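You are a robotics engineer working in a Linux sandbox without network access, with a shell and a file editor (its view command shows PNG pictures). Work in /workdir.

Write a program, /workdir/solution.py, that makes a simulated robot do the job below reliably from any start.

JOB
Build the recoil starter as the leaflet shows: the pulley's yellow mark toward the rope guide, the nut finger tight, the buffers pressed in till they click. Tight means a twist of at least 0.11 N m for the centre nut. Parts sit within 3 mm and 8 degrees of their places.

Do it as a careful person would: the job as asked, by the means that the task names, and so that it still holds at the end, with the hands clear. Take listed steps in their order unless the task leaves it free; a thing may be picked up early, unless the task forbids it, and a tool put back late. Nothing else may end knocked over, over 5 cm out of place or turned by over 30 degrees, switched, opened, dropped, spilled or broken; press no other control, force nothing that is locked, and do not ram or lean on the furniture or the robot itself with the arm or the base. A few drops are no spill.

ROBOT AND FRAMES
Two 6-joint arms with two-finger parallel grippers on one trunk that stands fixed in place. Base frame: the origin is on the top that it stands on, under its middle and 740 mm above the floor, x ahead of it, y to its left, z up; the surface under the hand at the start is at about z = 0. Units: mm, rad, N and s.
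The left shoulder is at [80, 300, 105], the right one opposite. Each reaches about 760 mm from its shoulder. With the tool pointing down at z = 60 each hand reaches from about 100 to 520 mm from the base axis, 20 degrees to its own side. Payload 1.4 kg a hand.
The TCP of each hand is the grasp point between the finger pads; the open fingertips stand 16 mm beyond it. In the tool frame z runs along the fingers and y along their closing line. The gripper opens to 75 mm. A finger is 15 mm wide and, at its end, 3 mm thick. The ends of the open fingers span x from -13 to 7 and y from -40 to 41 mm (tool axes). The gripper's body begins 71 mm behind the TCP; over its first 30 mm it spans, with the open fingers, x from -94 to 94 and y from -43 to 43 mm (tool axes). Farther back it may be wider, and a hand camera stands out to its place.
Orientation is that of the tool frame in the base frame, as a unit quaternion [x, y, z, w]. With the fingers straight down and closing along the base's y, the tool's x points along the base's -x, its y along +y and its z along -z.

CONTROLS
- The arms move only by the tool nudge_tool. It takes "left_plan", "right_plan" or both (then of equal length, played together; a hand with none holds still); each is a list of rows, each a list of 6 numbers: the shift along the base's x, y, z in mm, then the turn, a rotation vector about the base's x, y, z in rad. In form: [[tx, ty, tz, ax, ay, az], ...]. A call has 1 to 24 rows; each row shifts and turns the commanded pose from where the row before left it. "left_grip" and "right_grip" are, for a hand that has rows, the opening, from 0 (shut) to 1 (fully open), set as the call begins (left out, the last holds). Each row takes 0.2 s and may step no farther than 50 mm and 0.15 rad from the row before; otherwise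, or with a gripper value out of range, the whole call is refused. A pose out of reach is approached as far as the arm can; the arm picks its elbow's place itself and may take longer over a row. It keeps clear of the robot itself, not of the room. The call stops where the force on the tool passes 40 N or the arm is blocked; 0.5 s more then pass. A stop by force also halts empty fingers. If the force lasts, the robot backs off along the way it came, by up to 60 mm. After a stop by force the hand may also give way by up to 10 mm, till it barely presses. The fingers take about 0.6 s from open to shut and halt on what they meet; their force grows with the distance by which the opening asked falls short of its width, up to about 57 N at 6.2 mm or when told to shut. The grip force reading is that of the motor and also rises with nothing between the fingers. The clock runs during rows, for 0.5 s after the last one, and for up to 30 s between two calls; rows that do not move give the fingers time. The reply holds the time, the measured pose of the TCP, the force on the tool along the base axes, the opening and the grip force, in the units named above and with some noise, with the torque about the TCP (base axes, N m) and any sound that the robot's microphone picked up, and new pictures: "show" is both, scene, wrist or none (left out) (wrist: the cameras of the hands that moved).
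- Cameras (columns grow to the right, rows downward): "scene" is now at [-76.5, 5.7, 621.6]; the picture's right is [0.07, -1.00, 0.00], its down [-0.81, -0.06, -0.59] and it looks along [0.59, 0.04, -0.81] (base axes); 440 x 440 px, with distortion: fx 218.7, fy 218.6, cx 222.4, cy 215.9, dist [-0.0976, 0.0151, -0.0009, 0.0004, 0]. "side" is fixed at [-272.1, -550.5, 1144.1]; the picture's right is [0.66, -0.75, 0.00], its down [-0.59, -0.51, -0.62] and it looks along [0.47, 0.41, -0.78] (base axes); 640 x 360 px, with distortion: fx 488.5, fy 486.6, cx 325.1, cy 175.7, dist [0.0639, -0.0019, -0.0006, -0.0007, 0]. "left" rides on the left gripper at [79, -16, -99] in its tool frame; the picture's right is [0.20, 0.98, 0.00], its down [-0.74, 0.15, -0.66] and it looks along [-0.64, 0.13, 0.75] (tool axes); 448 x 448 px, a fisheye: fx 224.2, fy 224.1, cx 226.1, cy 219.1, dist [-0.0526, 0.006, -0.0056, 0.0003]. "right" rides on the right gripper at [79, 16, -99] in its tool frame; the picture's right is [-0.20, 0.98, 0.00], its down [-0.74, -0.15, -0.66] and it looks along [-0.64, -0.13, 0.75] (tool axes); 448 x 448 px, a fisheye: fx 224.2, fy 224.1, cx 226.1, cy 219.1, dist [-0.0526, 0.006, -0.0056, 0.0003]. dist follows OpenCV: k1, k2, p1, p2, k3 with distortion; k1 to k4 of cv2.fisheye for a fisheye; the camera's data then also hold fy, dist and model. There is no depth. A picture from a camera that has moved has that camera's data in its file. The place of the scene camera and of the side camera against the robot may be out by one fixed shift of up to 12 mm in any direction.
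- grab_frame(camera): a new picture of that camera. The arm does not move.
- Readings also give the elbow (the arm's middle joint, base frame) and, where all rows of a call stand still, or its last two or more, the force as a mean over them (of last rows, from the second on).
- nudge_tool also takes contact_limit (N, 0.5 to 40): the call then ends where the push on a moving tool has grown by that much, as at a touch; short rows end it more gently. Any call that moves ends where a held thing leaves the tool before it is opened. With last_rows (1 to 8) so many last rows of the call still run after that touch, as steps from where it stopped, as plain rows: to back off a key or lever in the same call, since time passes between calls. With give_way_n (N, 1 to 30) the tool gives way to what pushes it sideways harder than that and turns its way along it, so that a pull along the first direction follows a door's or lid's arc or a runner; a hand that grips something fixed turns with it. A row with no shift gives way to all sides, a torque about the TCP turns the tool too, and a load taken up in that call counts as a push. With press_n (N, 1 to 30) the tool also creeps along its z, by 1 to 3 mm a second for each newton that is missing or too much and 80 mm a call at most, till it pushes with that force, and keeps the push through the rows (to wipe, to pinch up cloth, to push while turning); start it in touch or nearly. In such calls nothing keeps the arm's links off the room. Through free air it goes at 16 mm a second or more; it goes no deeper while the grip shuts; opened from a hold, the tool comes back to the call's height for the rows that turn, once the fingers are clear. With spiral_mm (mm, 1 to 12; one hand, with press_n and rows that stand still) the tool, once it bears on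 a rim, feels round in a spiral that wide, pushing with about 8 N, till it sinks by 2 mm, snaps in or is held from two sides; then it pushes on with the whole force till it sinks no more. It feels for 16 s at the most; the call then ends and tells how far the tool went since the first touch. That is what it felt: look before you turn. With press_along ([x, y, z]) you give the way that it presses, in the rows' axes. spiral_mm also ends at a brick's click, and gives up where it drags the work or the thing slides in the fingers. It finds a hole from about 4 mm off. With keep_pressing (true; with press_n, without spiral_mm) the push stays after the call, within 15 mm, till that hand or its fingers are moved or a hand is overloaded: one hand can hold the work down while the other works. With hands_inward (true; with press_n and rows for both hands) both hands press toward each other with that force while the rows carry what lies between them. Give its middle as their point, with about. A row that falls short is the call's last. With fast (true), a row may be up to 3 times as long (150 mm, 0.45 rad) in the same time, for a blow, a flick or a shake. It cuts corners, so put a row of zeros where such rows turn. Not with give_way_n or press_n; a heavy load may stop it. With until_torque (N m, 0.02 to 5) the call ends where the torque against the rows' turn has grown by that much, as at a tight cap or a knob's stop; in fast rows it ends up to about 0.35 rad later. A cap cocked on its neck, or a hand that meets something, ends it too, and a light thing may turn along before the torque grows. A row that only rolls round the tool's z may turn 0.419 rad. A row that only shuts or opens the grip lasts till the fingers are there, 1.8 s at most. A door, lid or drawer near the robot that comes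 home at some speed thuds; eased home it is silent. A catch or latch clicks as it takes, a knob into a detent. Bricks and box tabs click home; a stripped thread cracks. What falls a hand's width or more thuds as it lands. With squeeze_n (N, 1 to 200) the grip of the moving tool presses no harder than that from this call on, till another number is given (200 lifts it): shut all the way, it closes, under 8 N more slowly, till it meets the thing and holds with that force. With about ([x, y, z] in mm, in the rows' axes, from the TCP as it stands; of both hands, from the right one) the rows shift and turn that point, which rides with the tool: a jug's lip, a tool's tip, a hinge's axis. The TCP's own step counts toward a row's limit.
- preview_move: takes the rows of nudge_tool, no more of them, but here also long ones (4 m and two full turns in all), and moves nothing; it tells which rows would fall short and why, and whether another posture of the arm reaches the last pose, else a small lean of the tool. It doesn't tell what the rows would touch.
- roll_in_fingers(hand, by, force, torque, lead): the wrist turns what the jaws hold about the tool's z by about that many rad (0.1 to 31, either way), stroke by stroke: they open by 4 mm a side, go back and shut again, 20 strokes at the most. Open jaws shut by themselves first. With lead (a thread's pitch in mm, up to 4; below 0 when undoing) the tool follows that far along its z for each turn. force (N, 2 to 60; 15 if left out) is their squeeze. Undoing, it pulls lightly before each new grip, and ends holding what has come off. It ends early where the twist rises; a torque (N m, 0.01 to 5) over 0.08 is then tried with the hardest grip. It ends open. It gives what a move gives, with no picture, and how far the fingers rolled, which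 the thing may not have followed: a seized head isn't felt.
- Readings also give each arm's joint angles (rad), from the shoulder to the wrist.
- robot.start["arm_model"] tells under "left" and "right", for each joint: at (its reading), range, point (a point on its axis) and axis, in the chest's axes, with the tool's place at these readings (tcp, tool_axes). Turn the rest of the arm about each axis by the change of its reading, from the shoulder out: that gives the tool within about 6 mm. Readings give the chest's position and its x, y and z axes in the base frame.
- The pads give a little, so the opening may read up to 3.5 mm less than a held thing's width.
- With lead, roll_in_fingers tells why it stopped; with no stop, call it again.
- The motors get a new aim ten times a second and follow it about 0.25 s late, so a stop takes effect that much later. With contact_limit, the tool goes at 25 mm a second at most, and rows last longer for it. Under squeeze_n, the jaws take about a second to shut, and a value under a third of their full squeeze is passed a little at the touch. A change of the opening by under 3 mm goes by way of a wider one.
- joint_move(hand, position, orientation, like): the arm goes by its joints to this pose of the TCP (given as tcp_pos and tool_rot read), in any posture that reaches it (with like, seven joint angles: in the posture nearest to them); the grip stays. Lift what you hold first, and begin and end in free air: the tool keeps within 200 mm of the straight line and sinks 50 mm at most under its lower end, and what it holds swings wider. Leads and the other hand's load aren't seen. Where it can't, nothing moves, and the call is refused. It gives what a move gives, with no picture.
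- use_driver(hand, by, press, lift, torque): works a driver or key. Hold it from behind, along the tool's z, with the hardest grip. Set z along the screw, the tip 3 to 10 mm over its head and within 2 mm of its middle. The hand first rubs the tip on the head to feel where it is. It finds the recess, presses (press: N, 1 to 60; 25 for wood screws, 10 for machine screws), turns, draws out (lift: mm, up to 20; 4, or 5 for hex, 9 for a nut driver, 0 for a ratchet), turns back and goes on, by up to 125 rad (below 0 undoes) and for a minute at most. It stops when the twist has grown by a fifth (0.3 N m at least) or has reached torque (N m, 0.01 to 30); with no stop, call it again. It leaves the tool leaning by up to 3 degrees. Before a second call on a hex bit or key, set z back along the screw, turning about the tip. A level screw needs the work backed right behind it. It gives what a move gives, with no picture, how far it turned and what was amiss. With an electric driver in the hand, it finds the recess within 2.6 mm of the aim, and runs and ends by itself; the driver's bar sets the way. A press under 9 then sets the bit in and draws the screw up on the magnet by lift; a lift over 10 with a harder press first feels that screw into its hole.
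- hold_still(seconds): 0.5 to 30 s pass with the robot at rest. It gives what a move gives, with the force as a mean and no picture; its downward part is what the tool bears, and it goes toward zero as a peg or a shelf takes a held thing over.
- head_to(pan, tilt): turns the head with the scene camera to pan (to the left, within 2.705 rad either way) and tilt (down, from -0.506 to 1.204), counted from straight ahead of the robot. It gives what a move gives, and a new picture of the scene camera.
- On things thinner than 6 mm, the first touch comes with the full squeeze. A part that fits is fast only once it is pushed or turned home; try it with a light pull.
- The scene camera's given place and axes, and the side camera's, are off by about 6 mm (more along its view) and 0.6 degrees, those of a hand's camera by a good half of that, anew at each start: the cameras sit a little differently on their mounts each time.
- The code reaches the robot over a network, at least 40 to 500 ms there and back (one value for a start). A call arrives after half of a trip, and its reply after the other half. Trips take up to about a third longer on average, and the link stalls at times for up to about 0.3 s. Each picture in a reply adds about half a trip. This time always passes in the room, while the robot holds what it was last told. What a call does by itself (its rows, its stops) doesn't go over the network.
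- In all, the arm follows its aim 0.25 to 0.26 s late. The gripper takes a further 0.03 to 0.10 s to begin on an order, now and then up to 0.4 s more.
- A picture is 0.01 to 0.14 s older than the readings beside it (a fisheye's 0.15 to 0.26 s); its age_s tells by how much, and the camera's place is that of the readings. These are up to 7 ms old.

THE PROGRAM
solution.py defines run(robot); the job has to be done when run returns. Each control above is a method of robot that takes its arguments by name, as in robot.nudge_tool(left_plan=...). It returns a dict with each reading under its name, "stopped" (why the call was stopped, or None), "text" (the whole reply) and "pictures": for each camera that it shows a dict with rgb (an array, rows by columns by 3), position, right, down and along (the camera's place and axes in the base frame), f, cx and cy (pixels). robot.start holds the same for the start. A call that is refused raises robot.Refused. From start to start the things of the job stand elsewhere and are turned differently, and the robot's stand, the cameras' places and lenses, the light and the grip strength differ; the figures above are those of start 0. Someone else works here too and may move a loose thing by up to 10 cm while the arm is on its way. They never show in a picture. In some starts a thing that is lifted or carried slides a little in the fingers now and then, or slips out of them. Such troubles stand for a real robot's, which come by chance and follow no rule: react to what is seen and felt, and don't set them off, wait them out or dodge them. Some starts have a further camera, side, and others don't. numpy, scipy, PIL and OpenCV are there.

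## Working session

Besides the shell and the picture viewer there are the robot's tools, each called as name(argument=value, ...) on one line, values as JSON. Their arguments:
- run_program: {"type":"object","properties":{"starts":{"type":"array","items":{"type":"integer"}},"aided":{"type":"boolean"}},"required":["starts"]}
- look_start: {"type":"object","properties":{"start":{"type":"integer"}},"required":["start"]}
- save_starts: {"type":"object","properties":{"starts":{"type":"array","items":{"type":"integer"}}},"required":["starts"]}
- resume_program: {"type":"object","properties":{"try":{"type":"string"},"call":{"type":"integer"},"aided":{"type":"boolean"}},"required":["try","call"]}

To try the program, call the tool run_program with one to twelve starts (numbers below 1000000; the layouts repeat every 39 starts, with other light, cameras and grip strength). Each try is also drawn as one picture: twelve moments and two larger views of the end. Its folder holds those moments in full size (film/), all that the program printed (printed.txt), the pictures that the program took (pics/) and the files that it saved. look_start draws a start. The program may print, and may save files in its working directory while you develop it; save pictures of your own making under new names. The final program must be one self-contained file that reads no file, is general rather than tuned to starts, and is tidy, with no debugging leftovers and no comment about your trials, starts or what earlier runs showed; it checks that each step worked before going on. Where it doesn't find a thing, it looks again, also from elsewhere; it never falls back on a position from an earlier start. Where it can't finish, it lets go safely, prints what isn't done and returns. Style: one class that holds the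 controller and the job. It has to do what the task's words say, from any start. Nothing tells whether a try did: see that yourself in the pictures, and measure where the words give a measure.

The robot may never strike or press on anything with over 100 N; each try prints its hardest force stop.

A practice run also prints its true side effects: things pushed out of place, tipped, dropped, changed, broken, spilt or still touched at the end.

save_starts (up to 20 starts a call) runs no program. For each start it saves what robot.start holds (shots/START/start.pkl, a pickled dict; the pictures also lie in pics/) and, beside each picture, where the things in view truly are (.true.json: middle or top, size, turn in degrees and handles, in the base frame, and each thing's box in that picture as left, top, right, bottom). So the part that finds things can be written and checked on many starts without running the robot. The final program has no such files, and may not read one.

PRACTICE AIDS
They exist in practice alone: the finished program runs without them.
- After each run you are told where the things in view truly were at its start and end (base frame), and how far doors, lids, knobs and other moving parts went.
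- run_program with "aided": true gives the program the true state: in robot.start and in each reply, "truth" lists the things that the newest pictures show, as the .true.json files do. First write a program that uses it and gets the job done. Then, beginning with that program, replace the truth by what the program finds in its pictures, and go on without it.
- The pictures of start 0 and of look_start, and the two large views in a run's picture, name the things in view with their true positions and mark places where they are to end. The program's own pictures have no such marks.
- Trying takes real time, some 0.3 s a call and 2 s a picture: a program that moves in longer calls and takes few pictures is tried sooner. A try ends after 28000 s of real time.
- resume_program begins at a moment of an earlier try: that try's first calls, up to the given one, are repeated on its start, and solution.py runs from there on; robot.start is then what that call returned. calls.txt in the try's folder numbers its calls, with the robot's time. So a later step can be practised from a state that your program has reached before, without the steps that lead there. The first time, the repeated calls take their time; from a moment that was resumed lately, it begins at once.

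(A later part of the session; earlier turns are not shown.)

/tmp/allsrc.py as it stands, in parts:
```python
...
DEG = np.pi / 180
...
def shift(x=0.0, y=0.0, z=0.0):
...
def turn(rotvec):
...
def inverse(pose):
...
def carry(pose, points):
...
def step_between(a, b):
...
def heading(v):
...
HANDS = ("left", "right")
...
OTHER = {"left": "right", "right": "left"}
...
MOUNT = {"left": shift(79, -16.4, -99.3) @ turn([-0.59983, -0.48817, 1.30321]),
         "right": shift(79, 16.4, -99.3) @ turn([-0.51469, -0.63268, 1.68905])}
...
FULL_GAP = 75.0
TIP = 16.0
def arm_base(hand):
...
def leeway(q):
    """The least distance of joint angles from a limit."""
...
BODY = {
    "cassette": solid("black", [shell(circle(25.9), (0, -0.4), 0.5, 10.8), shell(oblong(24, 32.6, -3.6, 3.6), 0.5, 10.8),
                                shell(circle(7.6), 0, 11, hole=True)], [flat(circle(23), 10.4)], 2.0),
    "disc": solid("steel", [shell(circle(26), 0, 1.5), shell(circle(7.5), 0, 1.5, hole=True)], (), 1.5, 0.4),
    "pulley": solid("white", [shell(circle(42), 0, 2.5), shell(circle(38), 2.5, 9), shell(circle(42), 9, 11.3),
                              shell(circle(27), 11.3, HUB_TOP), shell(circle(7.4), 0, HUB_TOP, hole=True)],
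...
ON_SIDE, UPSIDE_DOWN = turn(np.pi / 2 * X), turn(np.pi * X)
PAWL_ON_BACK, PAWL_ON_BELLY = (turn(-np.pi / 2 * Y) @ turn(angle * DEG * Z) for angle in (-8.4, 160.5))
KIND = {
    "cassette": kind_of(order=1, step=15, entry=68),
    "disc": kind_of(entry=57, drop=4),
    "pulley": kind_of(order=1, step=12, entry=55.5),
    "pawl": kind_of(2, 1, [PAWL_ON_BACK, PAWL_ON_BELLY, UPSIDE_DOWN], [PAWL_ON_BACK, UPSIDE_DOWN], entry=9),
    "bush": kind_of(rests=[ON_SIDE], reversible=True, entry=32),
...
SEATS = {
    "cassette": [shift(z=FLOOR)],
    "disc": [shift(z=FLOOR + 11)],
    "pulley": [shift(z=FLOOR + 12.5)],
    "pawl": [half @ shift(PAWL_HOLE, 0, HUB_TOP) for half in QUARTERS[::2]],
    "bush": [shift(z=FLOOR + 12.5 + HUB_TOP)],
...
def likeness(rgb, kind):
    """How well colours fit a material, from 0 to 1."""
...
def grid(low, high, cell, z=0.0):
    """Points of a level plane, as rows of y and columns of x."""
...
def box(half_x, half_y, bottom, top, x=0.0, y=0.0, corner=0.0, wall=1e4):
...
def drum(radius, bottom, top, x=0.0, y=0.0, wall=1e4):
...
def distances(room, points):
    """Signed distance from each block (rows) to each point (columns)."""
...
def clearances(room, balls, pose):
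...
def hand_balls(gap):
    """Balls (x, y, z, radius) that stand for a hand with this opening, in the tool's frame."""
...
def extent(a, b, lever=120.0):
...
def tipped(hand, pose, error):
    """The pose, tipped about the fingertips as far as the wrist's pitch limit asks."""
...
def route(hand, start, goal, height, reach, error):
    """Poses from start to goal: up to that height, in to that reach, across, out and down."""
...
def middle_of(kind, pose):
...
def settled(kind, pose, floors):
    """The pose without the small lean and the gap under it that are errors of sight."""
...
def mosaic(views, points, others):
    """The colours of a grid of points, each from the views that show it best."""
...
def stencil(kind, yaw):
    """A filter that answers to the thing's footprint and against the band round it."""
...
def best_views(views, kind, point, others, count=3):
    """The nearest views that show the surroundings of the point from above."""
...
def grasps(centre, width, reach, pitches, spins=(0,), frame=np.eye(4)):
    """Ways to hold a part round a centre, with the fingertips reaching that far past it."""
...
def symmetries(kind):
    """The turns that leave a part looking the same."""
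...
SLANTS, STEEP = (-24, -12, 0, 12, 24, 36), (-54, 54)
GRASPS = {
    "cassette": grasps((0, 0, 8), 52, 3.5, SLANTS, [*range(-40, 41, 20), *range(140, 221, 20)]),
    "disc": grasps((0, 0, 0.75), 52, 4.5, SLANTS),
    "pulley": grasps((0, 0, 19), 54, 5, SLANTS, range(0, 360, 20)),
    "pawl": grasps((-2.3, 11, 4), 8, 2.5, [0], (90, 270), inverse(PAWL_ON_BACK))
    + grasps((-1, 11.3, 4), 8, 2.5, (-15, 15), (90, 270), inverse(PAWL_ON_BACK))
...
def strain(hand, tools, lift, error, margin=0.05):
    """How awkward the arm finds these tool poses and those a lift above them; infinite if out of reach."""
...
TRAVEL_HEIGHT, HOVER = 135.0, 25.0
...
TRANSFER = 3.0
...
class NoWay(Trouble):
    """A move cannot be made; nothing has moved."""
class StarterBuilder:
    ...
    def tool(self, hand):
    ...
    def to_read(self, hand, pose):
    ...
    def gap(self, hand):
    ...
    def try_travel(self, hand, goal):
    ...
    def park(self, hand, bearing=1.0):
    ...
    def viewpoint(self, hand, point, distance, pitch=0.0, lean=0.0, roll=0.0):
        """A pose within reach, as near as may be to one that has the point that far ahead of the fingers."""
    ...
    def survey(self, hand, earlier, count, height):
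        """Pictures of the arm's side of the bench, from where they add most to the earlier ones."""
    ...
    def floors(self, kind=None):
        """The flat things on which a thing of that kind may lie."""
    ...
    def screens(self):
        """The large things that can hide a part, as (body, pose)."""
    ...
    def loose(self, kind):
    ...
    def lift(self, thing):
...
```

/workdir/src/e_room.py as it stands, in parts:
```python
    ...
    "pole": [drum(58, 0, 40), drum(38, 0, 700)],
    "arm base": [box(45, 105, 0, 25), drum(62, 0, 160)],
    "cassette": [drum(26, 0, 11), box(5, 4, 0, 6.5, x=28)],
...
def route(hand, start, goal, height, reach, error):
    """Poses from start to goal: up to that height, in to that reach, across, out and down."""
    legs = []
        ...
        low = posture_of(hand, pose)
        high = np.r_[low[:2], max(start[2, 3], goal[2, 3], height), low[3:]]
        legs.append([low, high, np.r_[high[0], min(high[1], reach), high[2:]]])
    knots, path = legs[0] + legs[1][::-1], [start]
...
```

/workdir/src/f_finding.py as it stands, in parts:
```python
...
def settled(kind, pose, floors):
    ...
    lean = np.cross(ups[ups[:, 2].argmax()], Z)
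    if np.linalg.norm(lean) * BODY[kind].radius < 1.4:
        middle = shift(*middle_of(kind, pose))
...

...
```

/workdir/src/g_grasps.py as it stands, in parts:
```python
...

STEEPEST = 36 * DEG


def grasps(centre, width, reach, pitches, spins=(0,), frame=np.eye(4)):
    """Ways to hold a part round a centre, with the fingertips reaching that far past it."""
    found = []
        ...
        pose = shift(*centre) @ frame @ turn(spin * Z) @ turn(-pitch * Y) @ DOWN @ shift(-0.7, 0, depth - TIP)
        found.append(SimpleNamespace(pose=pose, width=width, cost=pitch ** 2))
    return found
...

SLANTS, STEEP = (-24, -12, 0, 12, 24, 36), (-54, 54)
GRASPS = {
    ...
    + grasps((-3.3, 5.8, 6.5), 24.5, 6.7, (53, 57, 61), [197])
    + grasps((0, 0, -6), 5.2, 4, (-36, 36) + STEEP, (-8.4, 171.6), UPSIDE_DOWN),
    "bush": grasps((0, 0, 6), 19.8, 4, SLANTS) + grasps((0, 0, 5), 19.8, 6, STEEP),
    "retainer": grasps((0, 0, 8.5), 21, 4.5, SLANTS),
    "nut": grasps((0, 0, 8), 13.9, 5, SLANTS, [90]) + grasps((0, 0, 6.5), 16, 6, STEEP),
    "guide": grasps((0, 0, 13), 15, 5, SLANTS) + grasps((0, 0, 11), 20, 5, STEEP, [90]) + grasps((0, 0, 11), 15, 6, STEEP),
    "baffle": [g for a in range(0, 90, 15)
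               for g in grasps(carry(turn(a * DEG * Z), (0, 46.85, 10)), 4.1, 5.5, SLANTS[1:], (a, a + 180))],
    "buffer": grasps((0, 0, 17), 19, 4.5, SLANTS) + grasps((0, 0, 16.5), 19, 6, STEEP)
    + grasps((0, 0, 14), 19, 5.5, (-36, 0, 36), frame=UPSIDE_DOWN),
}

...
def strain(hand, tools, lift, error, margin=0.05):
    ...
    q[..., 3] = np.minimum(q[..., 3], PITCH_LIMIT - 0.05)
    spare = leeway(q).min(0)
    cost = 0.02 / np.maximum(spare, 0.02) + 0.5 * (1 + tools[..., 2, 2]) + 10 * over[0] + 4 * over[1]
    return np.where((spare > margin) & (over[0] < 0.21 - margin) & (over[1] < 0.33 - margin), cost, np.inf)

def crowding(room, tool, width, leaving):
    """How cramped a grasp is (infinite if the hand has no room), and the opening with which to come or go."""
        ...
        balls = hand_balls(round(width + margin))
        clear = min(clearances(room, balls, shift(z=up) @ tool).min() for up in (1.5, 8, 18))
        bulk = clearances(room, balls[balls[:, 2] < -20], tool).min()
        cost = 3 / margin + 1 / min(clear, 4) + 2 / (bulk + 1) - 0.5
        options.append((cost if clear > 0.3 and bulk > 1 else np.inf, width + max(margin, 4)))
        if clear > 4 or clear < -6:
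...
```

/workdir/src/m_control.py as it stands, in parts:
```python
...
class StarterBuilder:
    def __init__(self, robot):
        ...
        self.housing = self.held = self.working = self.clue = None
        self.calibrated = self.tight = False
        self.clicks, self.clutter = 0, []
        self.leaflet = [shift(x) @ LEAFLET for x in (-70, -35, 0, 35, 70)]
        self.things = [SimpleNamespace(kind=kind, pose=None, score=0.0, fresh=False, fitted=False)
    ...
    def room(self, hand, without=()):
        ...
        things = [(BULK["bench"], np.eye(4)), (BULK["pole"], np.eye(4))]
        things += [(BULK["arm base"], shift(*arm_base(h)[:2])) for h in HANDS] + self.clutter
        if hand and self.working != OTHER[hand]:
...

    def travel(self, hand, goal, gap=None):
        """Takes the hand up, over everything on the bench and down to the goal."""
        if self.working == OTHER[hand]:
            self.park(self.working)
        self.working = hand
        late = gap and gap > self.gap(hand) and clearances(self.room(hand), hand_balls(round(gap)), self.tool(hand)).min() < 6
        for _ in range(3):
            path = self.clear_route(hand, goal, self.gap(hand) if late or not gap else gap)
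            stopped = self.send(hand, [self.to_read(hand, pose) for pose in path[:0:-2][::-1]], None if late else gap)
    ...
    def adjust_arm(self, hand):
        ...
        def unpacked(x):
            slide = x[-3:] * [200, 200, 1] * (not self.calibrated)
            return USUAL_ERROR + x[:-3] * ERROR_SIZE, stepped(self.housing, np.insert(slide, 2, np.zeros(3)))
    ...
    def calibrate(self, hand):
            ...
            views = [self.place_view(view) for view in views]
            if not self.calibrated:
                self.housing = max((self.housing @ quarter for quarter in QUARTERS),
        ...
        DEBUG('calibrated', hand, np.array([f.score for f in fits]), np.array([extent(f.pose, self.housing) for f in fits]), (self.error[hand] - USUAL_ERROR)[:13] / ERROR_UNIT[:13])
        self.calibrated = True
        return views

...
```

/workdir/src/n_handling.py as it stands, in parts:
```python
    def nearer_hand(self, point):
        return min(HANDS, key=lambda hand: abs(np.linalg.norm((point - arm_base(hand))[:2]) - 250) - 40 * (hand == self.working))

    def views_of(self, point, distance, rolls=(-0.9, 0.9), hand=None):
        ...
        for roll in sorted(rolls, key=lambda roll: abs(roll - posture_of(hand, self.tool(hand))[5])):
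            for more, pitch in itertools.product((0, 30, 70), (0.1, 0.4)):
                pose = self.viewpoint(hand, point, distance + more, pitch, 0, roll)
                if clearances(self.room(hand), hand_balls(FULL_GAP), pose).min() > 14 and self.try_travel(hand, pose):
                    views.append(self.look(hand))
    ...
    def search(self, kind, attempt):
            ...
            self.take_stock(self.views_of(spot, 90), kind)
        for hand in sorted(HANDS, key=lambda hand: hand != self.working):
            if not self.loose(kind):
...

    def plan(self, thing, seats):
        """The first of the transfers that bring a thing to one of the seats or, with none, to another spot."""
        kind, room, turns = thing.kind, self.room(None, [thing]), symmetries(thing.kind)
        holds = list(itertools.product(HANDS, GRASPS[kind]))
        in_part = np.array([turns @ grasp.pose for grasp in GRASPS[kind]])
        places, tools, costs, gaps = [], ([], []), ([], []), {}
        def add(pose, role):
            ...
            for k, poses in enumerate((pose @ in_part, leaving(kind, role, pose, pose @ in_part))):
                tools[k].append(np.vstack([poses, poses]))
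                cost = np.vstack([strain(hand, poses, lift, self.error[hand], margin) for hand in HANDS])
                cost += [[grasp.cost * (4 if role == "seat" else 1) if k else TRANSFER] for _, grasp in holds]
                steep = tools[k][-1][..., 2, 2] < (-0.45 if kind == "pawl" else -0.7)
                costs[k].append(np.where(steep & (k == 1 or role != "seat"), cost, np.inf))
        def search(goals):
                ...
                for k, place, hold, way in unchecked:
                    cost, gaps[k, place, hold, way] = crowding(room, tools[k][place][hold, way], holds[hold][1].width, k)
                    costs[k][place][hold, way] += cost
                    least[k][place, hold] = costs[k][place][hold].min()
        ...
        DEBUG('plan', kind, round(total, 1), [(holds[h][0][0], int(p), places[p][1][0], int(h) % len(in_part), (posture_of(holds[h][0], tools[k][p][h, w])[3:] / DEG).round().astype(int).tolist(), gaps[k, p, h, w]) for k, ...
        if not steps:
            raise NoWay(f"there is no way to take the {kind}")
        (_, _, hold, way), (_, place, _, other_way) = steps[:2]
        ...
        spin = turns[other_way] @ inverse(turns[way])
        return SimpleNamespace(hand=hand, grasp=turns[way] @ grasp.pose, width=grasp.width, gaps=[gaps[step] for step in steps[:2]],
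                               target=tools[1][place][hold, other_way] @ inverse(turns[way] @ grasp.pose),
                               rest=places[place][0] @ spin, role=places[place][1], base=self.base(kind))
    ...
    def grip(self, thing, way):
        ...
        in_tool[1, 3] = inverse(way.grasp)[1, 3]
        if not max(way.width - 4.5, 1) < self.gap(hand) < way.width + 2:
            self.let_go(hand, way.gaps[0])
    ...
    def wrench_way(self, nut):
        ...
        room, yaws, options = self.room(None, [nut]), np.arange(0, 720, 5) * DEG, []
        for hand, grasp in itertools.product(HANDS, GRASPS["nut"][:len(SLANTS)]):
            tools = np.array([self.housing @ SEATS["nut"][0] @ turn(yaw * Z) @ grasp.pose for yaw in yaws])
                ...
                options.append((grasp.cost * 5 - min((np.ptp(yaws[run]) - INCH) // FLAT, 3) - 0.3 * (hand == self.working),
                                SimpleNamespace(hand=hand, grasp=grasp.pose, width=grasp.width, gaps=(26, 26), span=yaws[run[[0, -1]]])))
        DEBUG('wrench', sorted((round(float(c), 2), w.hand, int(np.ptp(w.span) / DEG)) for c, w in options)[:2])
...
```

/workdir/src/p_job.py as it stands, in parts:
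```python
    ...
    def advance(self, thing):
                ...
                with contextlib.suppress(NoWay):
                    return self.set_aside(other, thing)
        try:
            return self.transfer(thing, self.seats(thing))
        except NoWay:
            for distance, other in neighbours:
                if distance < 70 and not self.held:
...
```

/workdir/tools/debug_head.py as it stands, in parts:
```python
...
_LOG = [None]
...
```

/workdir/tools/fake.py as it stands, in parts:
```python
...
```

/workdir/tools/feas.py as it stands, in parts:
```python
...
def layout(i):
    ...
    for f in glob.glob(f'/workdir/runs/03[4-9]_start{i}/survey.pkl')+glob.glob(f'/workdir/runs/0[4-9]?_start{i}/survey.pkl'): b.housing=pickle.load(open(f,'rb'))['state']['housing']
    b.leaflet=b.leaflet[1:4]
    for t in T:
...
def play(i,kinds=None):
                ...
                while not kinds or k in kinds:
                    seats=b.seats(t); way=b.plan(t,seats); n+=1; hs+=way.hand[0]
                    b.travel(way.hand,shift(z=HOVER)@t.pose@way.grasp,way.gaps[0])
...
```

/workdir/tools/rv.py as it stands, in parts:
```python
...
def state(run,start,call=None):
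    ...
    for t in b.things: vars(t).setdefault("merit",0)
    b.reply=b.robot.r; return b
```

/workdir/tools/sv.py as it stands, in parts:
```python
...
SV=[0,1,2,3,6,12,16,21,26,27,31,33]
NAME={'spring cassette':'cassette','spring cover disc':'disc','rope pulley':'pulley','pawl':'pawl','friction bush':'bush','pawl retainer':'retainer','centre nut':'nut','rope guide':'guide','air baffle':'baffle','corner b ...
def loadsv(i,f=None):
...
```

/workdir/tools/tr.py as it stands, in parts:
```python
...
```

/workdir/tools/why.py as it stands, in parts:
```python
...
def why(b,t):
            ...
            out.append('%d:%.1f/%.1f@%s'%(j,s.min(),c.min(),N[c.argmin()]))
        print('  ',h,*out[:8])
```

```bash
cd /workdir; cat tools/ed.py; cp -r src data/src_ctx5; cat > /tmp/e.py <<'E'
from ed import *
rep('''"arm base": [box(45, 105, 0, 25), drum(62, 0, 160)],''','''"arm base": [box(39, 103, 0, 4), drum(38, 0, 70), drum(50, 60, 170)],''')
rep('''def grasps(centre, width, reach, pitches, spins=(0,), frame=np.eye(4)):
    """Ways to hold a part round a centre, with the fingertips reaching that far past it."""''','''def grasps(centre, width, reach, pitches, spins=(0,), frame=np.eye(4), rough=False):
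    """Ways to hold a part round a centre, with the fingertips reaching that far past it.

    In a rough grasp the part turns as the fingers shut: it only serves to lay the part elsewhere.
    """''')
rep('''width=width, cost=pitch ** 2))''','''width=width, cost=pitch ** 2 + 2 * rough, rough=rough))''')
rep('''SLANTS, STEEP = (-24, -12, 0, 12, 24, 36), (-54, 54)''','''SLANTS, STEEP, ROUGH = (-24, -12, 0, 12, 24, 36), (-54, 54), (-36, -18, 0, 25, 44)
ALL_SLANTS = (*SLANTS, -35, 44)''')
rep('''    + grasps((0, 0, -6), 5.2,''','''    + grasps((-1.3, 6, 2.5), 22, 2.5, ROUGH, range(0, 360, 30), inverse(PAWL_ON_BACK), True)
    + grasps((0, 0, -6), 5.2,''')
rep('''grasps((0, 0, 6), 19.8, 4, SLANTS) + grasps((0, 0, 5), 19.8, 6, STEEP),''','''grasps((0, 0, 6), 19.8, 4, ALL_SLANTS) + grasps((0, 0, 5), 19.8, 6, (*STEEP, 90))
    + grasps((0, 5, 4.5), 9, 4, ROUGH, frame=inverse(ON_SIDE)),''')
rep('''21, 4.5, SLANTS),''','''21, 4.5, ALL_SLANTS),''')
rep('''grasps((0, 0, 8), 13.9, 5, SLANTS, [90]) + grasps((0, 0, 6.5), 16, 6, STEEP),''','''grasps((0, 0, 8), 13.9, 5, ALL_SLANTS, [90]) + grasps((0, 0, 6.5), 16, 5, (*STEEP, 90))
    + grasps((-2, 0, 6), 12, 4, ROUGH, [90], inverse(KIND["nut"].rests[1])),''')
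rep('''grasps((0, 0, 13), 15, 5, SLANTS) + grasps((0, 0, 11), 20, 5, STEEP, [90]) + grasps((0, 0, 11), 15, 6, STEEP),''','''grasps((0, 0, 13), 15, 5, ALL_SLANTS) + grasps((0, 0, 11), 20, 5, STEEP + ROUGH, [90])
    + grasps((0, 0, 11), 15, 6, STEEP) + grasps((0, 0, 11), 25, 5, ROUGH, (30, 60, 120, 150), rough=True),''')
rep('''4.1, 5.5, SLANTS[1:], (a, a + 180))''','''4.1, 5.5, (*SLANTS[1:], 44), (a, a + 180))''')
rep('''grasps((0, 0, 17), 19, 4.5, SLANTS) + grasps((0, 0, 16.5), 19, 6, STEEP)''','''grasps((0, 0, 17), 19, 4.5, ALL_SLANTS) + grasps((0, 0, 16.5), 19, 6, (*STEEP, -90, 90))''')
rep('''    spare = leeway(q).min(0)
''','''    spare = leeway(q).min(0) * ((abs(q[0, ..., 0] - POLE_BEARING) > 0.3) | (q[0, ..., 2] > 2.45))
''')
rep('''STEEPEST = 36 * DEG
''','''STEEPEST = 36 * DEG
POLE_BEARING = heading(-arm_base("right"))
''')
rep('''    """Poses from start to goal: up to that height, in to that reach, across, out and down."""''','''    """Poses from start to goal: up to that height and off the arm's base, in to that reach, across, out and down."""''')
rep('''        high = np.r_[low[:2], max(start[2, 3], goal[2, 3], height), low[3:]]
''','''        nearest = np.linalg.norm((carry(pose, [TIP * Z, MOUNT[hand][:3, 3]]) - arm_base(hand))[:, :2], axis=1).min()
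        high = np.r_[low[0], low[1] + max(140 - nearest, 0) * (low[2] < 100), max(start[2, 3], goal[2, 3], height), low[3:]]
''')
rep('''shift(*arm_base(h)[:2])) for h in HANDS] + self.clutter''','''shift(*arm_base(h)[:2] + self.error[h][10:12])) for h in HANDS] + self.clutter''')
rep('''        self.clicks, self.clutter = 0, []
''','''        self.clicks, self.clutter, self.failures = 0, [], []
''')
rep('''        if self.working == OTHER[hand]:
            self.park(self.working)
        self.working = hand
        late''','''        self.change_to(hand)
        late''')
rep('''    def travel(self, hand, goal, gap=None):''','''    def change_to(self, hand):
        if self.working == OTHER[hand]:
            self.park(self.working)
        self.working = hand

    def travel(self, hand, goal, gap=None):''')
setdef('clear_route','''    def allowed(self, hand, path):
        """Whether the robot would go along the path without stopping short of its own body."""
        poses = [self.command[hand]] + [self.to_read(hand, pose) for pose in path[:0:-(len(path) // 24 + 1)][::-1]]
        rows = [step_between(a, b).tolist() for a, b in zip(poses, poses[1:])]
        return "would meet" not in self.robot.preview_move(**{hand + "_plan": rows})["text"]

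    def clear_route(self, hand, goal, gap, onward=()):
        """The lowest of the routes that keep the hand and its load well clear, or else the clearest."""
        room, balls, narrow = self.room(hand), hand_balls(round(gap)), []
        if self.held:
            room = self.room(hand, [self.held.part])
            load = carry(self.held.pose, BODY[self.held.part.kind].corners[::3])
            balls = np.vstack([balls, np.c_[load, np.zeros(len(load))]])
        for height, reach in [(-50, 600), (75, 600)] + list(itertools.product((TRAVEL_HEIGHT, 175), (600, 340, 240, 150))):
            path = route(hand, self.tool(hand), tipped(hand, goal, self.error[hand]), height, reach, self.error[hand])
            clear = np.array([clearances(room, balls, pose) for pose in path])
            gone = np.r_[0, np.cumsum([extent(a, b, 0) for a, b in zip(path, path[1:])])][:, None]
            wanted = np.minimum(np.minimum(clear[0] + 0.3 * gone, clear[-1] + 0.3 * (gone[-1] - gone)) - 2, 16)
            spare = (clear - wanted).min()
            if spare >= 0:
                if self.allowed(hand, [*path, *onward]):
                    return path
            elif spare > -2 or clear[1:].min() > 2:
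                narrow.append((spare, path))
        for _, path in sorted(narrow, key=lambda pair: -pair[0]):
            if self.allowed(hand, [*path, *onward]):
                return path
        raise NoWay("there is no clear way")

    def passable(self, hand, pose, height, gap):
        """Whether the hand can come down to a pose from that high over it. If not, later plans avoid the pose."""
        self.change_to(hand)
        try:
            self.clear_route(hand, shift(z=height) @ pose, gap, [pose])
        except NoWay:
            DEBUG('   vetoed', hand, pose[:3, 3])
            self.failures.append((hand, pose, 100, 5 * DEG))
            return False
        return True
''')
rep('''    def plan(self, thing, seats):
        """The first of the transfers that bring a thing to one of the seats or, with none, to another spot."""''','''    def distrust(self, hand, tools):
        """What tool poses cost for being like those that have failed."""
        cost = np.zeros(tools.shape[:-2])
        for _, pose, weight, width in (failure for failure in self.failures if failure[0] == hand):
            apart = np.linalg.norm(tools[..., :3, 3] - pose[:3, 3], axis=-1)
            cost += weight * (apart < 25) * np.exp(((tools[..., :3, :3] * pose[:3, :3]).sum((-1, -2)) - 3) / width ** 2)
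        return cost

    def plan(self, thing, seats):
        """The best way to move a thing on, among those for which the hand has a route."""
        for _ in range(16):
            way = self.cheapest_way(thing, seats)
            if (self.passable(way.hand, thing.pose @ way.grasp, HOVER, way.gaps[0])
                    and self.passable(way.hand, way.target @ way.grasp, HOVER, way.gaps[1])):
                return way
        raise NoWay(f"the {thing.kind} cannot be reached")

    def cheapest_way(self, thing, seats):
        """The first of the transfers that bring a thing to one of the seats or, with none, to another spot."""''')
rep('''                cost = np.vstack([strain(hand, poses, lift, self.error[hand], margin) for hand in HANDS])
                cost += [[grasp.cost * (4 if role == "seat" else 1) if k else TRANSFER] for _, grasp in holds]
''','''                cost = np.vstack([strain(hand, poses, lift, self.error[hand], margin) + self.distrust(hand, poses) for hand in hands])
                cost += [[grasp.cost * (4 if role == "seat" else 1) if k else TRANSFER] for _, grasp in holds]
                cost[[grasp.rough and (role != "bench" or not k and len(places) > 1) for _, grasp in holds]] = np.inf
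''')
rep('''                tools[k].append(np.vstack([poses, poses]))''','''                tools[k].append(np.vstack([poses] * len(hands)))''')
rep('''        holds = list(itertools.product(HANDS, GRASPS[kind]))
''','''        hands = self.hands
        holds = list(itertools.product(hands, GRASPS[kind]))
''')
rep('''        if not steps:
            raise NoWay''','''        if total > 100:
            raise NoWay''')
rep('''width=grasp.width, gaps=[gaps[step] for step in steps[:2]],
''','''width=grasp.width, rough=grasp.rough,
                               gaps=[gaps[step] for step in steps[:2]],
''')
rep('''width=grasp.width, gaps=(26, 26), span''','''width=grasp.width, rough=False, gaps=(26, 26), span''')
rep('''        if not max(way.width - 4.5, 1) < self.gap(hand) < way.width + 2:''','''        if not max(way.width * (not way.rough) - 4.5, 1) < self.gap(hand) < way.width + 2 + 2 * way.rough:''')
rep('''        self.calibrated = self.tight = False
''','''        self.hands, self.tight = [], False
''')
rep('''(not self.calibrated)''','''(not self.hands)''')
rep('''            if not self.calibrated:''','''            if not self.hands:''')
rep('''        self.calibrated = True
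''','''        self.hands.append(hand)
''')
rep('''        return min(HANDS, key=lambda hand: abs(''','''        return min(self.hands, key=lambda hand: abs(''')
rep('''        for hand in sorted(HANDS, key=lambda hand: hand != self.working):''','''        for hand in sorted(self.hands, key=lambda hand: hand != self.working):''')
rep('''itertools.product(HANDS, GRASPS["nut"]''','''itertools.product(self.hands, GRASPS["nut"]''')
rep('''        cost = 3 / margin + 1 / min(clear, 4) + 2 / (bulk + 1) - 0.5
        options.append((cost if clear > 0.3 and bulk > 1 else np.inf, width + max(margin, 4)))''','''        cost = 3 / margin + 1 / min(clear, 4) + 2 / (bulk + 1) - 0.5 if clear > 0.3 and bulk > 1 else np.inf
        options.append((cost, width + max(margin, 4)))''')
rep('''BODY[kind].radius < 1.4:''','''BODY[kind].radius < 2.4:''')
E
./py /tmp/e.py; cat >> tools/fake.py <<'E'
    def preview_move(s,**k): return {'text':''}
E
sed -i 's/    b.leaflet=b.leaflet\[1:4\]/    b.leaflet=b.leaflet[1:4]; b.hands=list(HANDS)/' tools/feas.py
sed -i 's/    b.reply=b.robot.r; return b/    b.hands=b.hands or list(HANDS); b.robot.r["text"]=""; b.reply=b.robot.r; return b/' tools/rv.py
timeout 570 ./feas
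```

```text
import re,glob
def rep(old,new,count=1):
    hits=[f for f in sorted(glob.glob('/workdir/src/*.py')) if old in open(f).read()]
    assert len(hits)==1,(hits,old[:80])
    s=open(hits[0]).read(); assert count==0 or s.count(old)==count,(s.count(old),old[:80]); open(hits[0],'w').write(s.replace(old,new))
def span(name):
    for f in sorted(glob.glob('/workdir/src/*.py')):
        s=open(f).read(); m=re.search(r'^( *)def '+name+r'\(',s,re.M)
        if m:
            e=re.compile(r'^ {0,%d}[^ \n]'%len(m.group(1)),re.M).search(s,m.end())
            return f,s,m.start(),e.start() if e else len(s),len(m.group(1))
    raise KeyError(name)
def setdef(name,text):
    f,s,a,b,ind=span(name); text=text.strip('\n')
    open(f,'w').write(s[:a]+(text+('\n\n' if ind else '\n\n\n') if text else '')+s[b:])
def after(name,text):
    f,s,a,b,ind=span(name); open(f,'w').write(s[:b]+text.strip('\n')+('\n\n' if ind else '\n\n\n')+s[b:])
if __name__=='__main__':
    import sys
    for n in sys.argv[1:]:
        f,s,a,b,_=span(n); print(s[a:b].rstrip()+'\n')
0 24s **buffer[359, -116]::NOWAY** **buffer[433, -21]::NOWAY**
1 34s pawl:rrr
2 20s guide:ll
3 26s pawl:lll bush:ll **buffer[180, 208]::NOWAY**
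4 19s
5 17s
6 20s **buffer[179, -70]::NOWAY**
7 23s **bush[135, -317]::NOWAY**
8 16s
9 22s
10 26s
11 21s **bush[497, -37]::NOWAY**
12 30s nut:ll
13 16s **buffer[168, 80]::NOWAY**
14 25s
15 19s
16 27s pawl:rrr
17 20s
18 26s
19 20s guide:ll
20 21s
21 25s
22 23s
23 24s
24 20s **pawl[148, -300]::NOWAY** **buffer[554, -261]::NOWAY**
25 18s
26 20s **buffer[245, -60]::NOWAY**
27 20s nut:rl **buffer[199, -18]::NOWAY**
28 31s
29 12s
30 21s **nut[409, -254]::NOWAY**
31 15s **bush[194, -89]::NOWAY**
32 20s nut:ll
33 20s
34 24s **nut[201, -100]::NOWAY** **buffer[129, -298]::NOWAY**
35 25s nut:rl
36 18s
37 20s guide:ll **buffer[399, 19]::NOWAY**
38 17s
```

```bash
cd /workdir; cat > /tmp/w2.py <<'E'
from feas import *
from why import why,names
import dev; dev._LOG[0]=open('v/log.txt','w')
def prep(i,k,x,y):
    b=layout(i); t=min(b.loose(k),key=lambda t:np.linalg.norm(middle_of(k,t.pose)[:2]-[x,y]))
    for kk in SEATS:
        if kk==k: break
        for u in b.loose(kk): u.pose=None; u.pose=b.seats(u)[0]; u.fitted=True
    t.pose=settled(k,t.pose,b.floors(k)); return b,t
b,t=prep(0,'buffer',359,-116); N=names(b,t); room=b.room(None,[t])
for seat in b.seats(t)[:4]:
  for j,g in enumerate(GRASPS['buffer']):
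    if j not in (8,9): continue
    for h in HANDS:
        T=seat@symmetries('buffer')@g.pose; s=strain(h,T,25,b.error[h],0.05); o=[]
        for x in T[np.isfinite(s)]:
            B=hand_balls(24); d=distances(room,carry(shift(z=1.5)@x,B[:,:3]))-B[:,3]; a,c=np.unravel_index(d.argmin(),d.shape); o.append((round(d.min(),1),N[a],B[c].round().tolist()))
        print(j,h,len(o),max(o) if o else '')
for a in [(7,'bush',135,-317),(24,'pawl',148,-300),(34,'buffer',129,-298),(31,'bush',194,-89)]:
    b,t=prep(*a); why(b,t)
E
sed -i 's/\*out\[:8\]/*sorted(out,key=lambda o:-float(o.split("\/")[1].split("@")[0]))[:6]/' tools/why.py; ./py /tmp/w2.py; ./py tools/ed.py finger
```

```text
8 left 4 (np.float64(-4.5), 'housing2', [-57.0, 33.0, -44.0, 3.0])
8 right 5 (np.float64(2.0), 'baffle0', [-9.0, -12.0, 10.0, 0.0])
9 left 11 (np.float64(2.6), 'baffle0', [7.0, 12.0, 14.0, 0.0])
9 right 12 (np.float64(2.6), 'baffle0', [7.0, -12.0, 14.0, 0.0])
8 left 6 (np.float64(2.0), 'baffle0', [-9.0, 12.0, 10.0, 0.0])
8 right 3 (np.float64(-4.5), 'housing2', [-57.0, -33.0, -44.0, 3.0])
9 left 11 (np.float64(2.6), 'baffle0', [7.0, 12.0, 14.0, 0.0])
9 right 10 (np.float64(2.6), 'baffle0', [7.0, -12.0, 14.0, 0.0])
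8 left 8 (np.float64(1.5), 'baffle0', [-14.0, -16.0, 5.0, 0.0])
8 right 4 (np.float64(2.0), 'baffle0', [-9.0, 12.0, 10.0, 0.0])
9 left 11 (np.float64(2.6), 'baffle0', [7.0, -12.0, 14.0, 0.0])
9 right 11 (np.float64(2.6), 'baffle0', [7.0, 12.0, 14.0, 0.0])
8 left 6 (np.float64(2.0), 'baffle0', [-9.0, -12.0, 10.0, 0.0])
8 right 7 (np.float64(1.5), 'baffle0', [-14.0, -16.0, 5.0, 0.0])
9 left 12 (np.float64(2.6), 'baffle0', [7.0, -12.0, 14.0, 0.0])
9 right 12 (np.float64(2.6), 'baffle0', [7.0, -12.0, 14.0, 0.0])
bush [ 135. -317.    5.] y [-0.64  0.77  0.  ] z [-0.  0. -1.] low 0.0
   left 7:0.2/-18.9@Rbase2
   right 6:0.2/-6.6@Rbase2 0:0.1/-8.3@Rbase2 1:0.1/-8.8@Rbase2 2:0.1/-12.6@Rbase2 3:0.1/-20.8@Rbase2 4:0.1/-21.2@Rbase2
pawl [ 148. -300.    4.] y [-0.1   0.98  0.15] z [-0.99 -0.1   0.  ] low 0.0
   left 66:0.2/-9.4@Rbase2 71:0.2/-14.5@Rbase2
   right 68:0.1/0.8@Rbase2 67:0.2/-0.1@Rbase2 37:0.2/-1.4@Rbase2 4:0.1/-4.2@Rbase2 34:0.1/-4.3@Rbase2 38:0.1/-7.5@Rbase2
buffer [ 129. -298.   10.] y [-1.    0.03  0.  ] z [0. 0. 1.] low 0.0
   left 7:0.2/-23.1@Rbase2 5:0.2/-29.9@Rbase2
   right 6:0.2/-9.0@parts board1 1:0.1/-12.9@Rbase2 0:0.1/-13.8@Rbase2 2:0.1/-14.4@Rbase2 3:0.1/-26.2@Rbase2 4:0.1/-28.1@Rbase2
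bush [194. -89.  10.] y [0. 0. 1.] z [ 0. -1.  0.] low 0.0
   left 8:0.1/-0.7@parts board0 11:0.1/-3.9@parts board0 12:0.1/-3.9@parts board0 13:0.1/-3.9@parts board0 14:0.1/-3.9@parts board0 15:0.1/-3.9@parts board0
   right 11:0.0/-3.9@parts board0 12:0.0/-3.9@parts board0 13:0.0/-3.9@parts board0 14:0.0/-3.9@parts board0 15:0.0/-3.9@parts board0 8:0.1/-5.0@parts board0
def finger(side, gap=0.0):
    """A finger's shell in the tool's frame; each level is z, back, front, inner face, outer face."""
    levels = ((-54, -65.7, 7, 3.5, 24.8), (-12.6, -29, 7, 0.9, 7.6), (14.3, -5.5, 7, 0.1, 2.8), (16, -4.8, 5.5, 0.6, 1.5))
    rings = [np.c_[oblong(back, front, *sorted(side * (gap / 2 + np.array(faces)))), np.full(4, z)]
             for z, back, front, *faces in levels]
    return SimpleNamespace(rings=np.array(rings), hole=False)
```

```bash
cd /workdir; cat > /tmp/e.py <<'E'
from ed import *
rep('''drum(38, 0, 70), drum(50, 60, 170)],''','''drum(36, 0, 70), drum(42, 60, 170)],''')
rep('''(-0.45 if kind == "pawl" else -0.7)''','''(-0.45 if kind == "pawl" or role == "seat" else -0.7)''')
rep('''19.8, 6, (*STEEP, 90))
''','''19.8, 6, STEEP)
    + grasps((0, 0, 9), 19.8, 5, (-90, -66, 66, 90))''')
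rep('''    + grasps((0, 5, 4.5), 9''',''' + grasps((0, 5, 4.5), 9''')
rep('''16, 5, (*STEEP, 90))
''','''16, 5.5, STEEP)
    + grasps((0, 0, 10), 16, 4, (-90, 90))''')
rep('''    + grasps((-2, 0, 6), 12''',''' + grasps((-2, 0, 6), 12''')
rep('''(-36, 0, 36), frame=UPSIDE_DOWN),''','''(-36, 0, 36), frame=UPSIDE_DOWN)
    + [g for lean in (-32, 32) for g in grasps((0, 0, 15.5), 22, 4, (-20, 0, 20), frame=turn(lean * DEG * X), rough=True)],''')
rep('''    def plan(self, thing, seats):''','''    def plan(self, thing, seats, slack=0.0):''')
rep('''self.cheapest_way(thing, seats)
''','''self.cheapest_way(thing, seats, slack)
''')
rep('''def cheapest_way(self, thing, seats):''','''def cheapest_way(self, thing, seats, slack):''')
rep('''holds[hold][1].width, k)''','''holds[hold][1].width,
                                                               k, slack * (place == 0))''')
rep('''def crowding(room, tool, width, leaving):''','''def crowding(room, tool, width, leaving, slack=0.0):''')
rep('''for up in (1.5, 8, 18))
        bulk = clearances(room, balls[balls[:, 2] < -20], tool).min()''','''for up in (1.5, 8, 18)) + slack
        bulk = clearances(room, balls[balls[:, 2] < -20], tool).min() + slack''')
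setdef('transfer','''    def transfer(self, thing, seats, slack=0.0):
        """Takes a thing one stage toward one of the seats or, with none, to another spot."""
        way = self.plan(thing, seats, slack)
        tool = thing.pose @ way.grasp
        try:
            self.grip(thing, way)
            self.rise(way.hand, self.lift(thing))
            tool = way.target @ way.grasp
            if way.role == "seat":
                self.insert(way)
            else:
                self.set_down(way)
        except Trouble:
            self.failures.append((way.hand, tool, 2.5, 30 * DEG))
            raise
''')
rep('''                        return self.set_aside(other, thing)
            raise
''','''                        return self.set_aside(other, thing)
            if self.held:
                raise
        self.transfer(thing, self.seats(thing), 3.0)
''')
rep('''for more, pitch in itertools.product((0, 30, 70), (0.1, 0.4)):
                pose = self.viewpoint(hand, point, distance + more, pitch, 0, roll)
                if clearances(self.room(hand), hand_balls(FULL_GAP), pose).min() > 14 and self.try_travel(hand, pose):''','''for more, pitch in itertools.product((0, 30, 70), (0.1, 0.4, -0.3, -0.6)):
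                pose = self.viewpoint(hand, point, distance + more, pitch, 0, roll)
                if clearances(self.room(hand), hand_balls(FULL_GAP), pose).min() > 14 and self.try_travel(hand, pose):''')
E
./py /tmp/e.py; sed -n '/^GRASPS/,/^}/p' src/g_grasps.py; sed -i 's/seats=b.seats(t); way=b.plan(t,seats);/seats=b.seats(t); way=b.plan(t,seats,float(os.environ.get("SL",0)));/' tools/feas.py; (./py tools/feas.py 0 3 6 7 13 24 & ./py tools/feas.py 26 27 30 31 34 37; wait); ./py tools/ed.py housing_near housing_in likeness balanced
```

```text
GRASPS = {
    "cassette": grasps((0, 0, 8), 52, 3.5, SLANTS, [*range(-40, 41, 20), *range(140, 221, 20)]),
    "disc": grasps((0, 0, 0.75), 52, 4.5, SLANTS),
    "pulley": grasps((0, 0, 19), 54, 5, SLANTS, range(0, 360, 20)),
    "pawl": grasps((-2.3, 11, 4), 8, 2.5, [0], (90, 270), inverse(PAWL_ON_BACK))
    + grasps((-1, 11.3, 4), 8, 2.5, (-15, 15), (90, 270), inverse(PAWL_ON_BACK))
    + grasps((-3.3, 5.8, 6), 24.5, 3.2, SLANTS[:5], (15.4, 195.4))
    + grasps((-3.3, 5.8, 6.5), 24.5, 6.7, (-38, -41, -45), [17])
    + grasps((-3.3, 5.8, 6.5), 24.5, 6.7, (53, 57, 61), [197])
    + grasps((-1.3, 6, 2.5), 22, 2.5, ROUGH, range(0, 360, 30), inverse(PAWL_ON_BACK), True)
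    + grasps((0, 0, -6), 5.2, 4, (-36, 36) + STEEP, (-8.4, 171.6), UPSIDE_DOWN),
    "bush": grasps((0, 0, 6), 19.8, 4, ALL_SLANTS) + grasps((0, 0, 5), 19.8, 6, STEEP)
    + grasps((0, 0, 9), 19.8, 5, (-90, -66, 66, 90)) + grasps((0, 5, 4.5), 9, 4, ROUGH, frame=inverse(ON_SIDE)),
    "retainer": grasps((0, 0, 8.5), 21, 4.5, ALL_SLANTS),
    "nut": grasps((0, 0, 8), 13.9, 5, ALL_SLANTS, [90]) + grasps((0, 0, 6.5), 16, 5.5, STEEP)
    + grasps((0, 0, 10), 16, 4, (-90, 90)) + grasps((-2, 0, 6), 12, 4, ROUGH, [90], inverse(KIND["nut"].rests[1])),
    "guide": grasps((0, 0, 13), 15, 5, ALL_SLANTS) + grasps((0, 0, 11), 20, 5, STEEP + ROUGH, [90])
    + grasps((0, 0, 11), 15, 6, STEEP) + grasps((0, 0, 11), 25, 5, ROUGH, (30, 60, 120, 150), rough=True),
    "baffle": [g for a in range(0, 90, 15)
               for g in grasps(carry(turn(a * DEG * Z), (0, 46.85, 10)), 4.1, 5.5, (*SLANTS[1:], 44), (a, a + 180))],
    "buffer": grasps((0, 0, 17), 19, 4.5, ALL_SLANTS) + grasps((0, 0, 16.5), 19, 6, (*STEEP, -90, 90))
    + grasps((0, 0, 14), 19, 5.5, (-36, 0, 36), frame=UPSIDE_DOWN)
    + [g for lean in (-32, 32) for g in grasps((0, 0, 15.5), 22, 4, (-20, 0, 20), frame=turn(lean * DEG * X), rough=True)],
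}
26 22s
0 43s buffer:rr
27 24s buffer:rl
30 22s **nut[409, -254]::there is no way to take the nut**
31 15s **bush[194, -89]::there is no way to take the bush**
34 37s **nut[201, -100]::there is no way to take the nut** buffer:rl
3 78s pawl:lll bush:ll buffer:ll
37 28s guide:ll buffer:rl
6 28s buffer:ll
7 27s **bush[135, -317]::there is no way to take the bush**
13 19s buffer:rr
24 23s **buffer[554, -261]::there is no way to take the buffer**
def housing_near(view, pose, others=()):
    """Fits the housing where it is expected; if that doesn't do, wherever the view shows it."""
    found = fit(HOUSING, pose, [view], spread(3, 3, 3, 1, 1, 1), (7, 5, 3, 2, 1.5), others)
    anywhere = found.score < 0.36 and found.count > 200 and housing_in(view, carry(pose, FLOOR * Z))
    if not anywhere:
        return found
    start = min((anywhere.pose @ quarter for quarter in QUARTERS), key=lambda turned: extent(turned, pose))
    return max(found, fit(HOUSING, start, [view], spread(5, 5, 5, 2, 2, 2), (3, 2, 1.5), others), key=lambda f: f.merit)

def housing_in(view, point):
    """Fits the housing to the red patch near the point, turned by any number of quarter turns."""
    points, aimed = grid(point - 190, point + 190, 2.0, 38), SimpleNamespace(**vars(view))
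    wrist = 1.4 * view.pose[:3, 3] - 0.4 * point
    for first in (True, False):
        rgb, seen = colours_at(aimed, points)
        red = patches(ndimage.binary_closing((likeness(rgb, "red") > 0.5) & seen, iterations=3))
        if not red:
            return None
        middle, _, angle = cv2.minAreaRect(np.float32(points[red[0]][:, :2]))
        if first:
            swing = np.cross(unit([*middle, 38] - wrist), unit([*point[:2], 38] - wrist))
            aimed.pose = shift(*wrist) @ turn(swing) @ shift(*-wrist) @ view.pose
    starts = [view.pose @ inverse(aimed.pose) @ shift(*middle, z) @ turn((angle + more) * DEG * Z)
              for more in (-10, 0, 10) for z in (-15, 0, 15)]
    return max((fit(HOUSING, pose, [view], spread(20, 20, 20, 4, 4, 15), (18, 14, 11, 9, 7, 5, 4, 3, 2, 1.5))
                for pose in starts), key=lambda f: f.merit)

def likeness(rgb, kind):
    """How well colours fit a material, from 0 to 1."""
    r, g, b = np.moveaxis(np.log(rgb + 8), -1, 0)
    warm, yellow = r - g, g - b
    if kind == "red":
        return ramp(warm - np.maximum(0.6 * yellow, 0), 0.2, 0.42)
    if kind == "green":
        return ramp(-warm, 0.1, 0.35) * ramp(yellow, 0.15, 0.33)
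    if kind == "blue":
        return ramp(-yellow, 0.15, 0.36) * ramp(-warm, 0.05, 0.2)
    if kind == "brass":
        return ramp(yellow, 0.56, 0.85) * ramp(warm, 0.0, 0.12) * ramp(yellow - warm, 0.1, 0.3)
    if kind == "yellow":
        return ramp(yellow - 1.5 * abs(warm), 0.2, 0.45) * ramp(g, 4.2, 4.6)
    if kind == "wood":
        return ramp(warm, 0.08, 0.16) * ramp(warm, 0.55, 0.4) * ramp(yellow, 0.17, 0.27) * ramp(yellow, 0.8, 0.6)
    neutral = ramp(abs(r - b), 0.47, 0.27) * ramp(abs(warm), 0.35, 0.2)
    if kind == "pale":
        return ramp(g, 4.92, 5.17) * ramp(yellow, 0.1, 0.2)
    if kind == "grey":
        return np.maximum(neutral, ramp(np.maximum(r, b), 3.8, 3.4))
    if kind == "black":
        return np.maximum(neutral, ramp(np.maximum(r, b), 3.8, 3.4)) * ramp(g, 4.9, 4.55)
    if kind == "white":
        return neutral * ramp(g, 4.4, 4.85)
    return neutral * ramp(g, 3.9, 4.4)

def balanced(view):
    """Scales the view's colours so that the bench's wood looks the same in all pictures."""
    rgb, seen = colours_at(view, grid(view.pose[:2, 3] - 260, view.pose[:2, 3] + 260, 8.0))
    rgb = rgb[seen]
    for _ in range(2):
        wood = rgb[likeness(rgb * view.balance, "wood") > 0.05]
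        if len(wood) > 60:
            view.balance = np.float32(WOOD / np.median(wood, axis=0))
    return view
```

```bash
cd /workdir; (SL=3 K=bush,nut ./py tools/feas.py 7 31 30 34 11 &  cat > /tmp/bs.py <<'E'
from rv import *
from sv import loadsv
from tr import things
import dev; dev._LOG[0]=open('v/log2.txt','w')
rows=[]
for s in (0,1,6,7,10,12,16,21,27,31,34):
    f=f'runs/034_start{s}/survey.pkl'
    if not os.path.exists(f): continue
    b,V=loadsv(s,f); t=[t for t in things(s) if t['name']=='friction bush']
    if not t: continue
    c=np.array(t[0]['centre']); P=grid(c-50,c+50,0.5,7.0); m=mosaic(V,P,b.screens())
    P2=grid(c-50,c+50,2.0,7.0); m2=mosaic(V,P2,b.screens()); L=likeness(m2,BODY['bush'].colour); A=cv2.filter2D(L,-1,stencil('bush',0.0))
    ch=best_views(V,'bush',c,b.screens())
    print(s,c,BODY['bush'].colour,'peak %.2f'%A[15:35,15:35].max(),[int(np.linalg.norm(v.pose[:3,3]-c)) for v in ch])
    rows.append(np.vstack([np.uint8(m.clip(0,255)),np.repeat(np.uint8(cv2.resize(L,(200,200),interpolation=0)*255)[...,None],3,2)]))
Image.fromarray(np.hstack(rows)).save('v/a.png')
E
./py /tmp/bs.py; wait)
```

```text
7 2s
31 7s bush:ll
0 [490.  20.   5.] brass peak 0.45 [230, 282, 280]
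1 [ 369. -360.    7.] brass peak 0.18 [295, 325, 323]
6 [ 312. -282.    8.] brass peak 0.39 [252, 254, 272]
7 [ 135. -317.    5.] brass peak 0.52 [335, 347, 346]
10 [137. -30.   5.] brass peak 0.00 [300, 318, 322]
12 [416. -34.   5.] brass peak 0.46 [231, 259, 271]
16 [ 557. -273.    5.] brass peak 0.17 [277, 315, 348]
21 [ 359. -199.    5.] brass peak 0.21 [231, 262, 282]
31 [194. -89.   9.] brass peak 0.30 [221, 206, 257]
34 [ 282. -439.    5.] brass peak 0.29 [280, 299, 353]
30 1s
34 2s **nut[201, -100]::there is no way to take the nut**
11 1s
```

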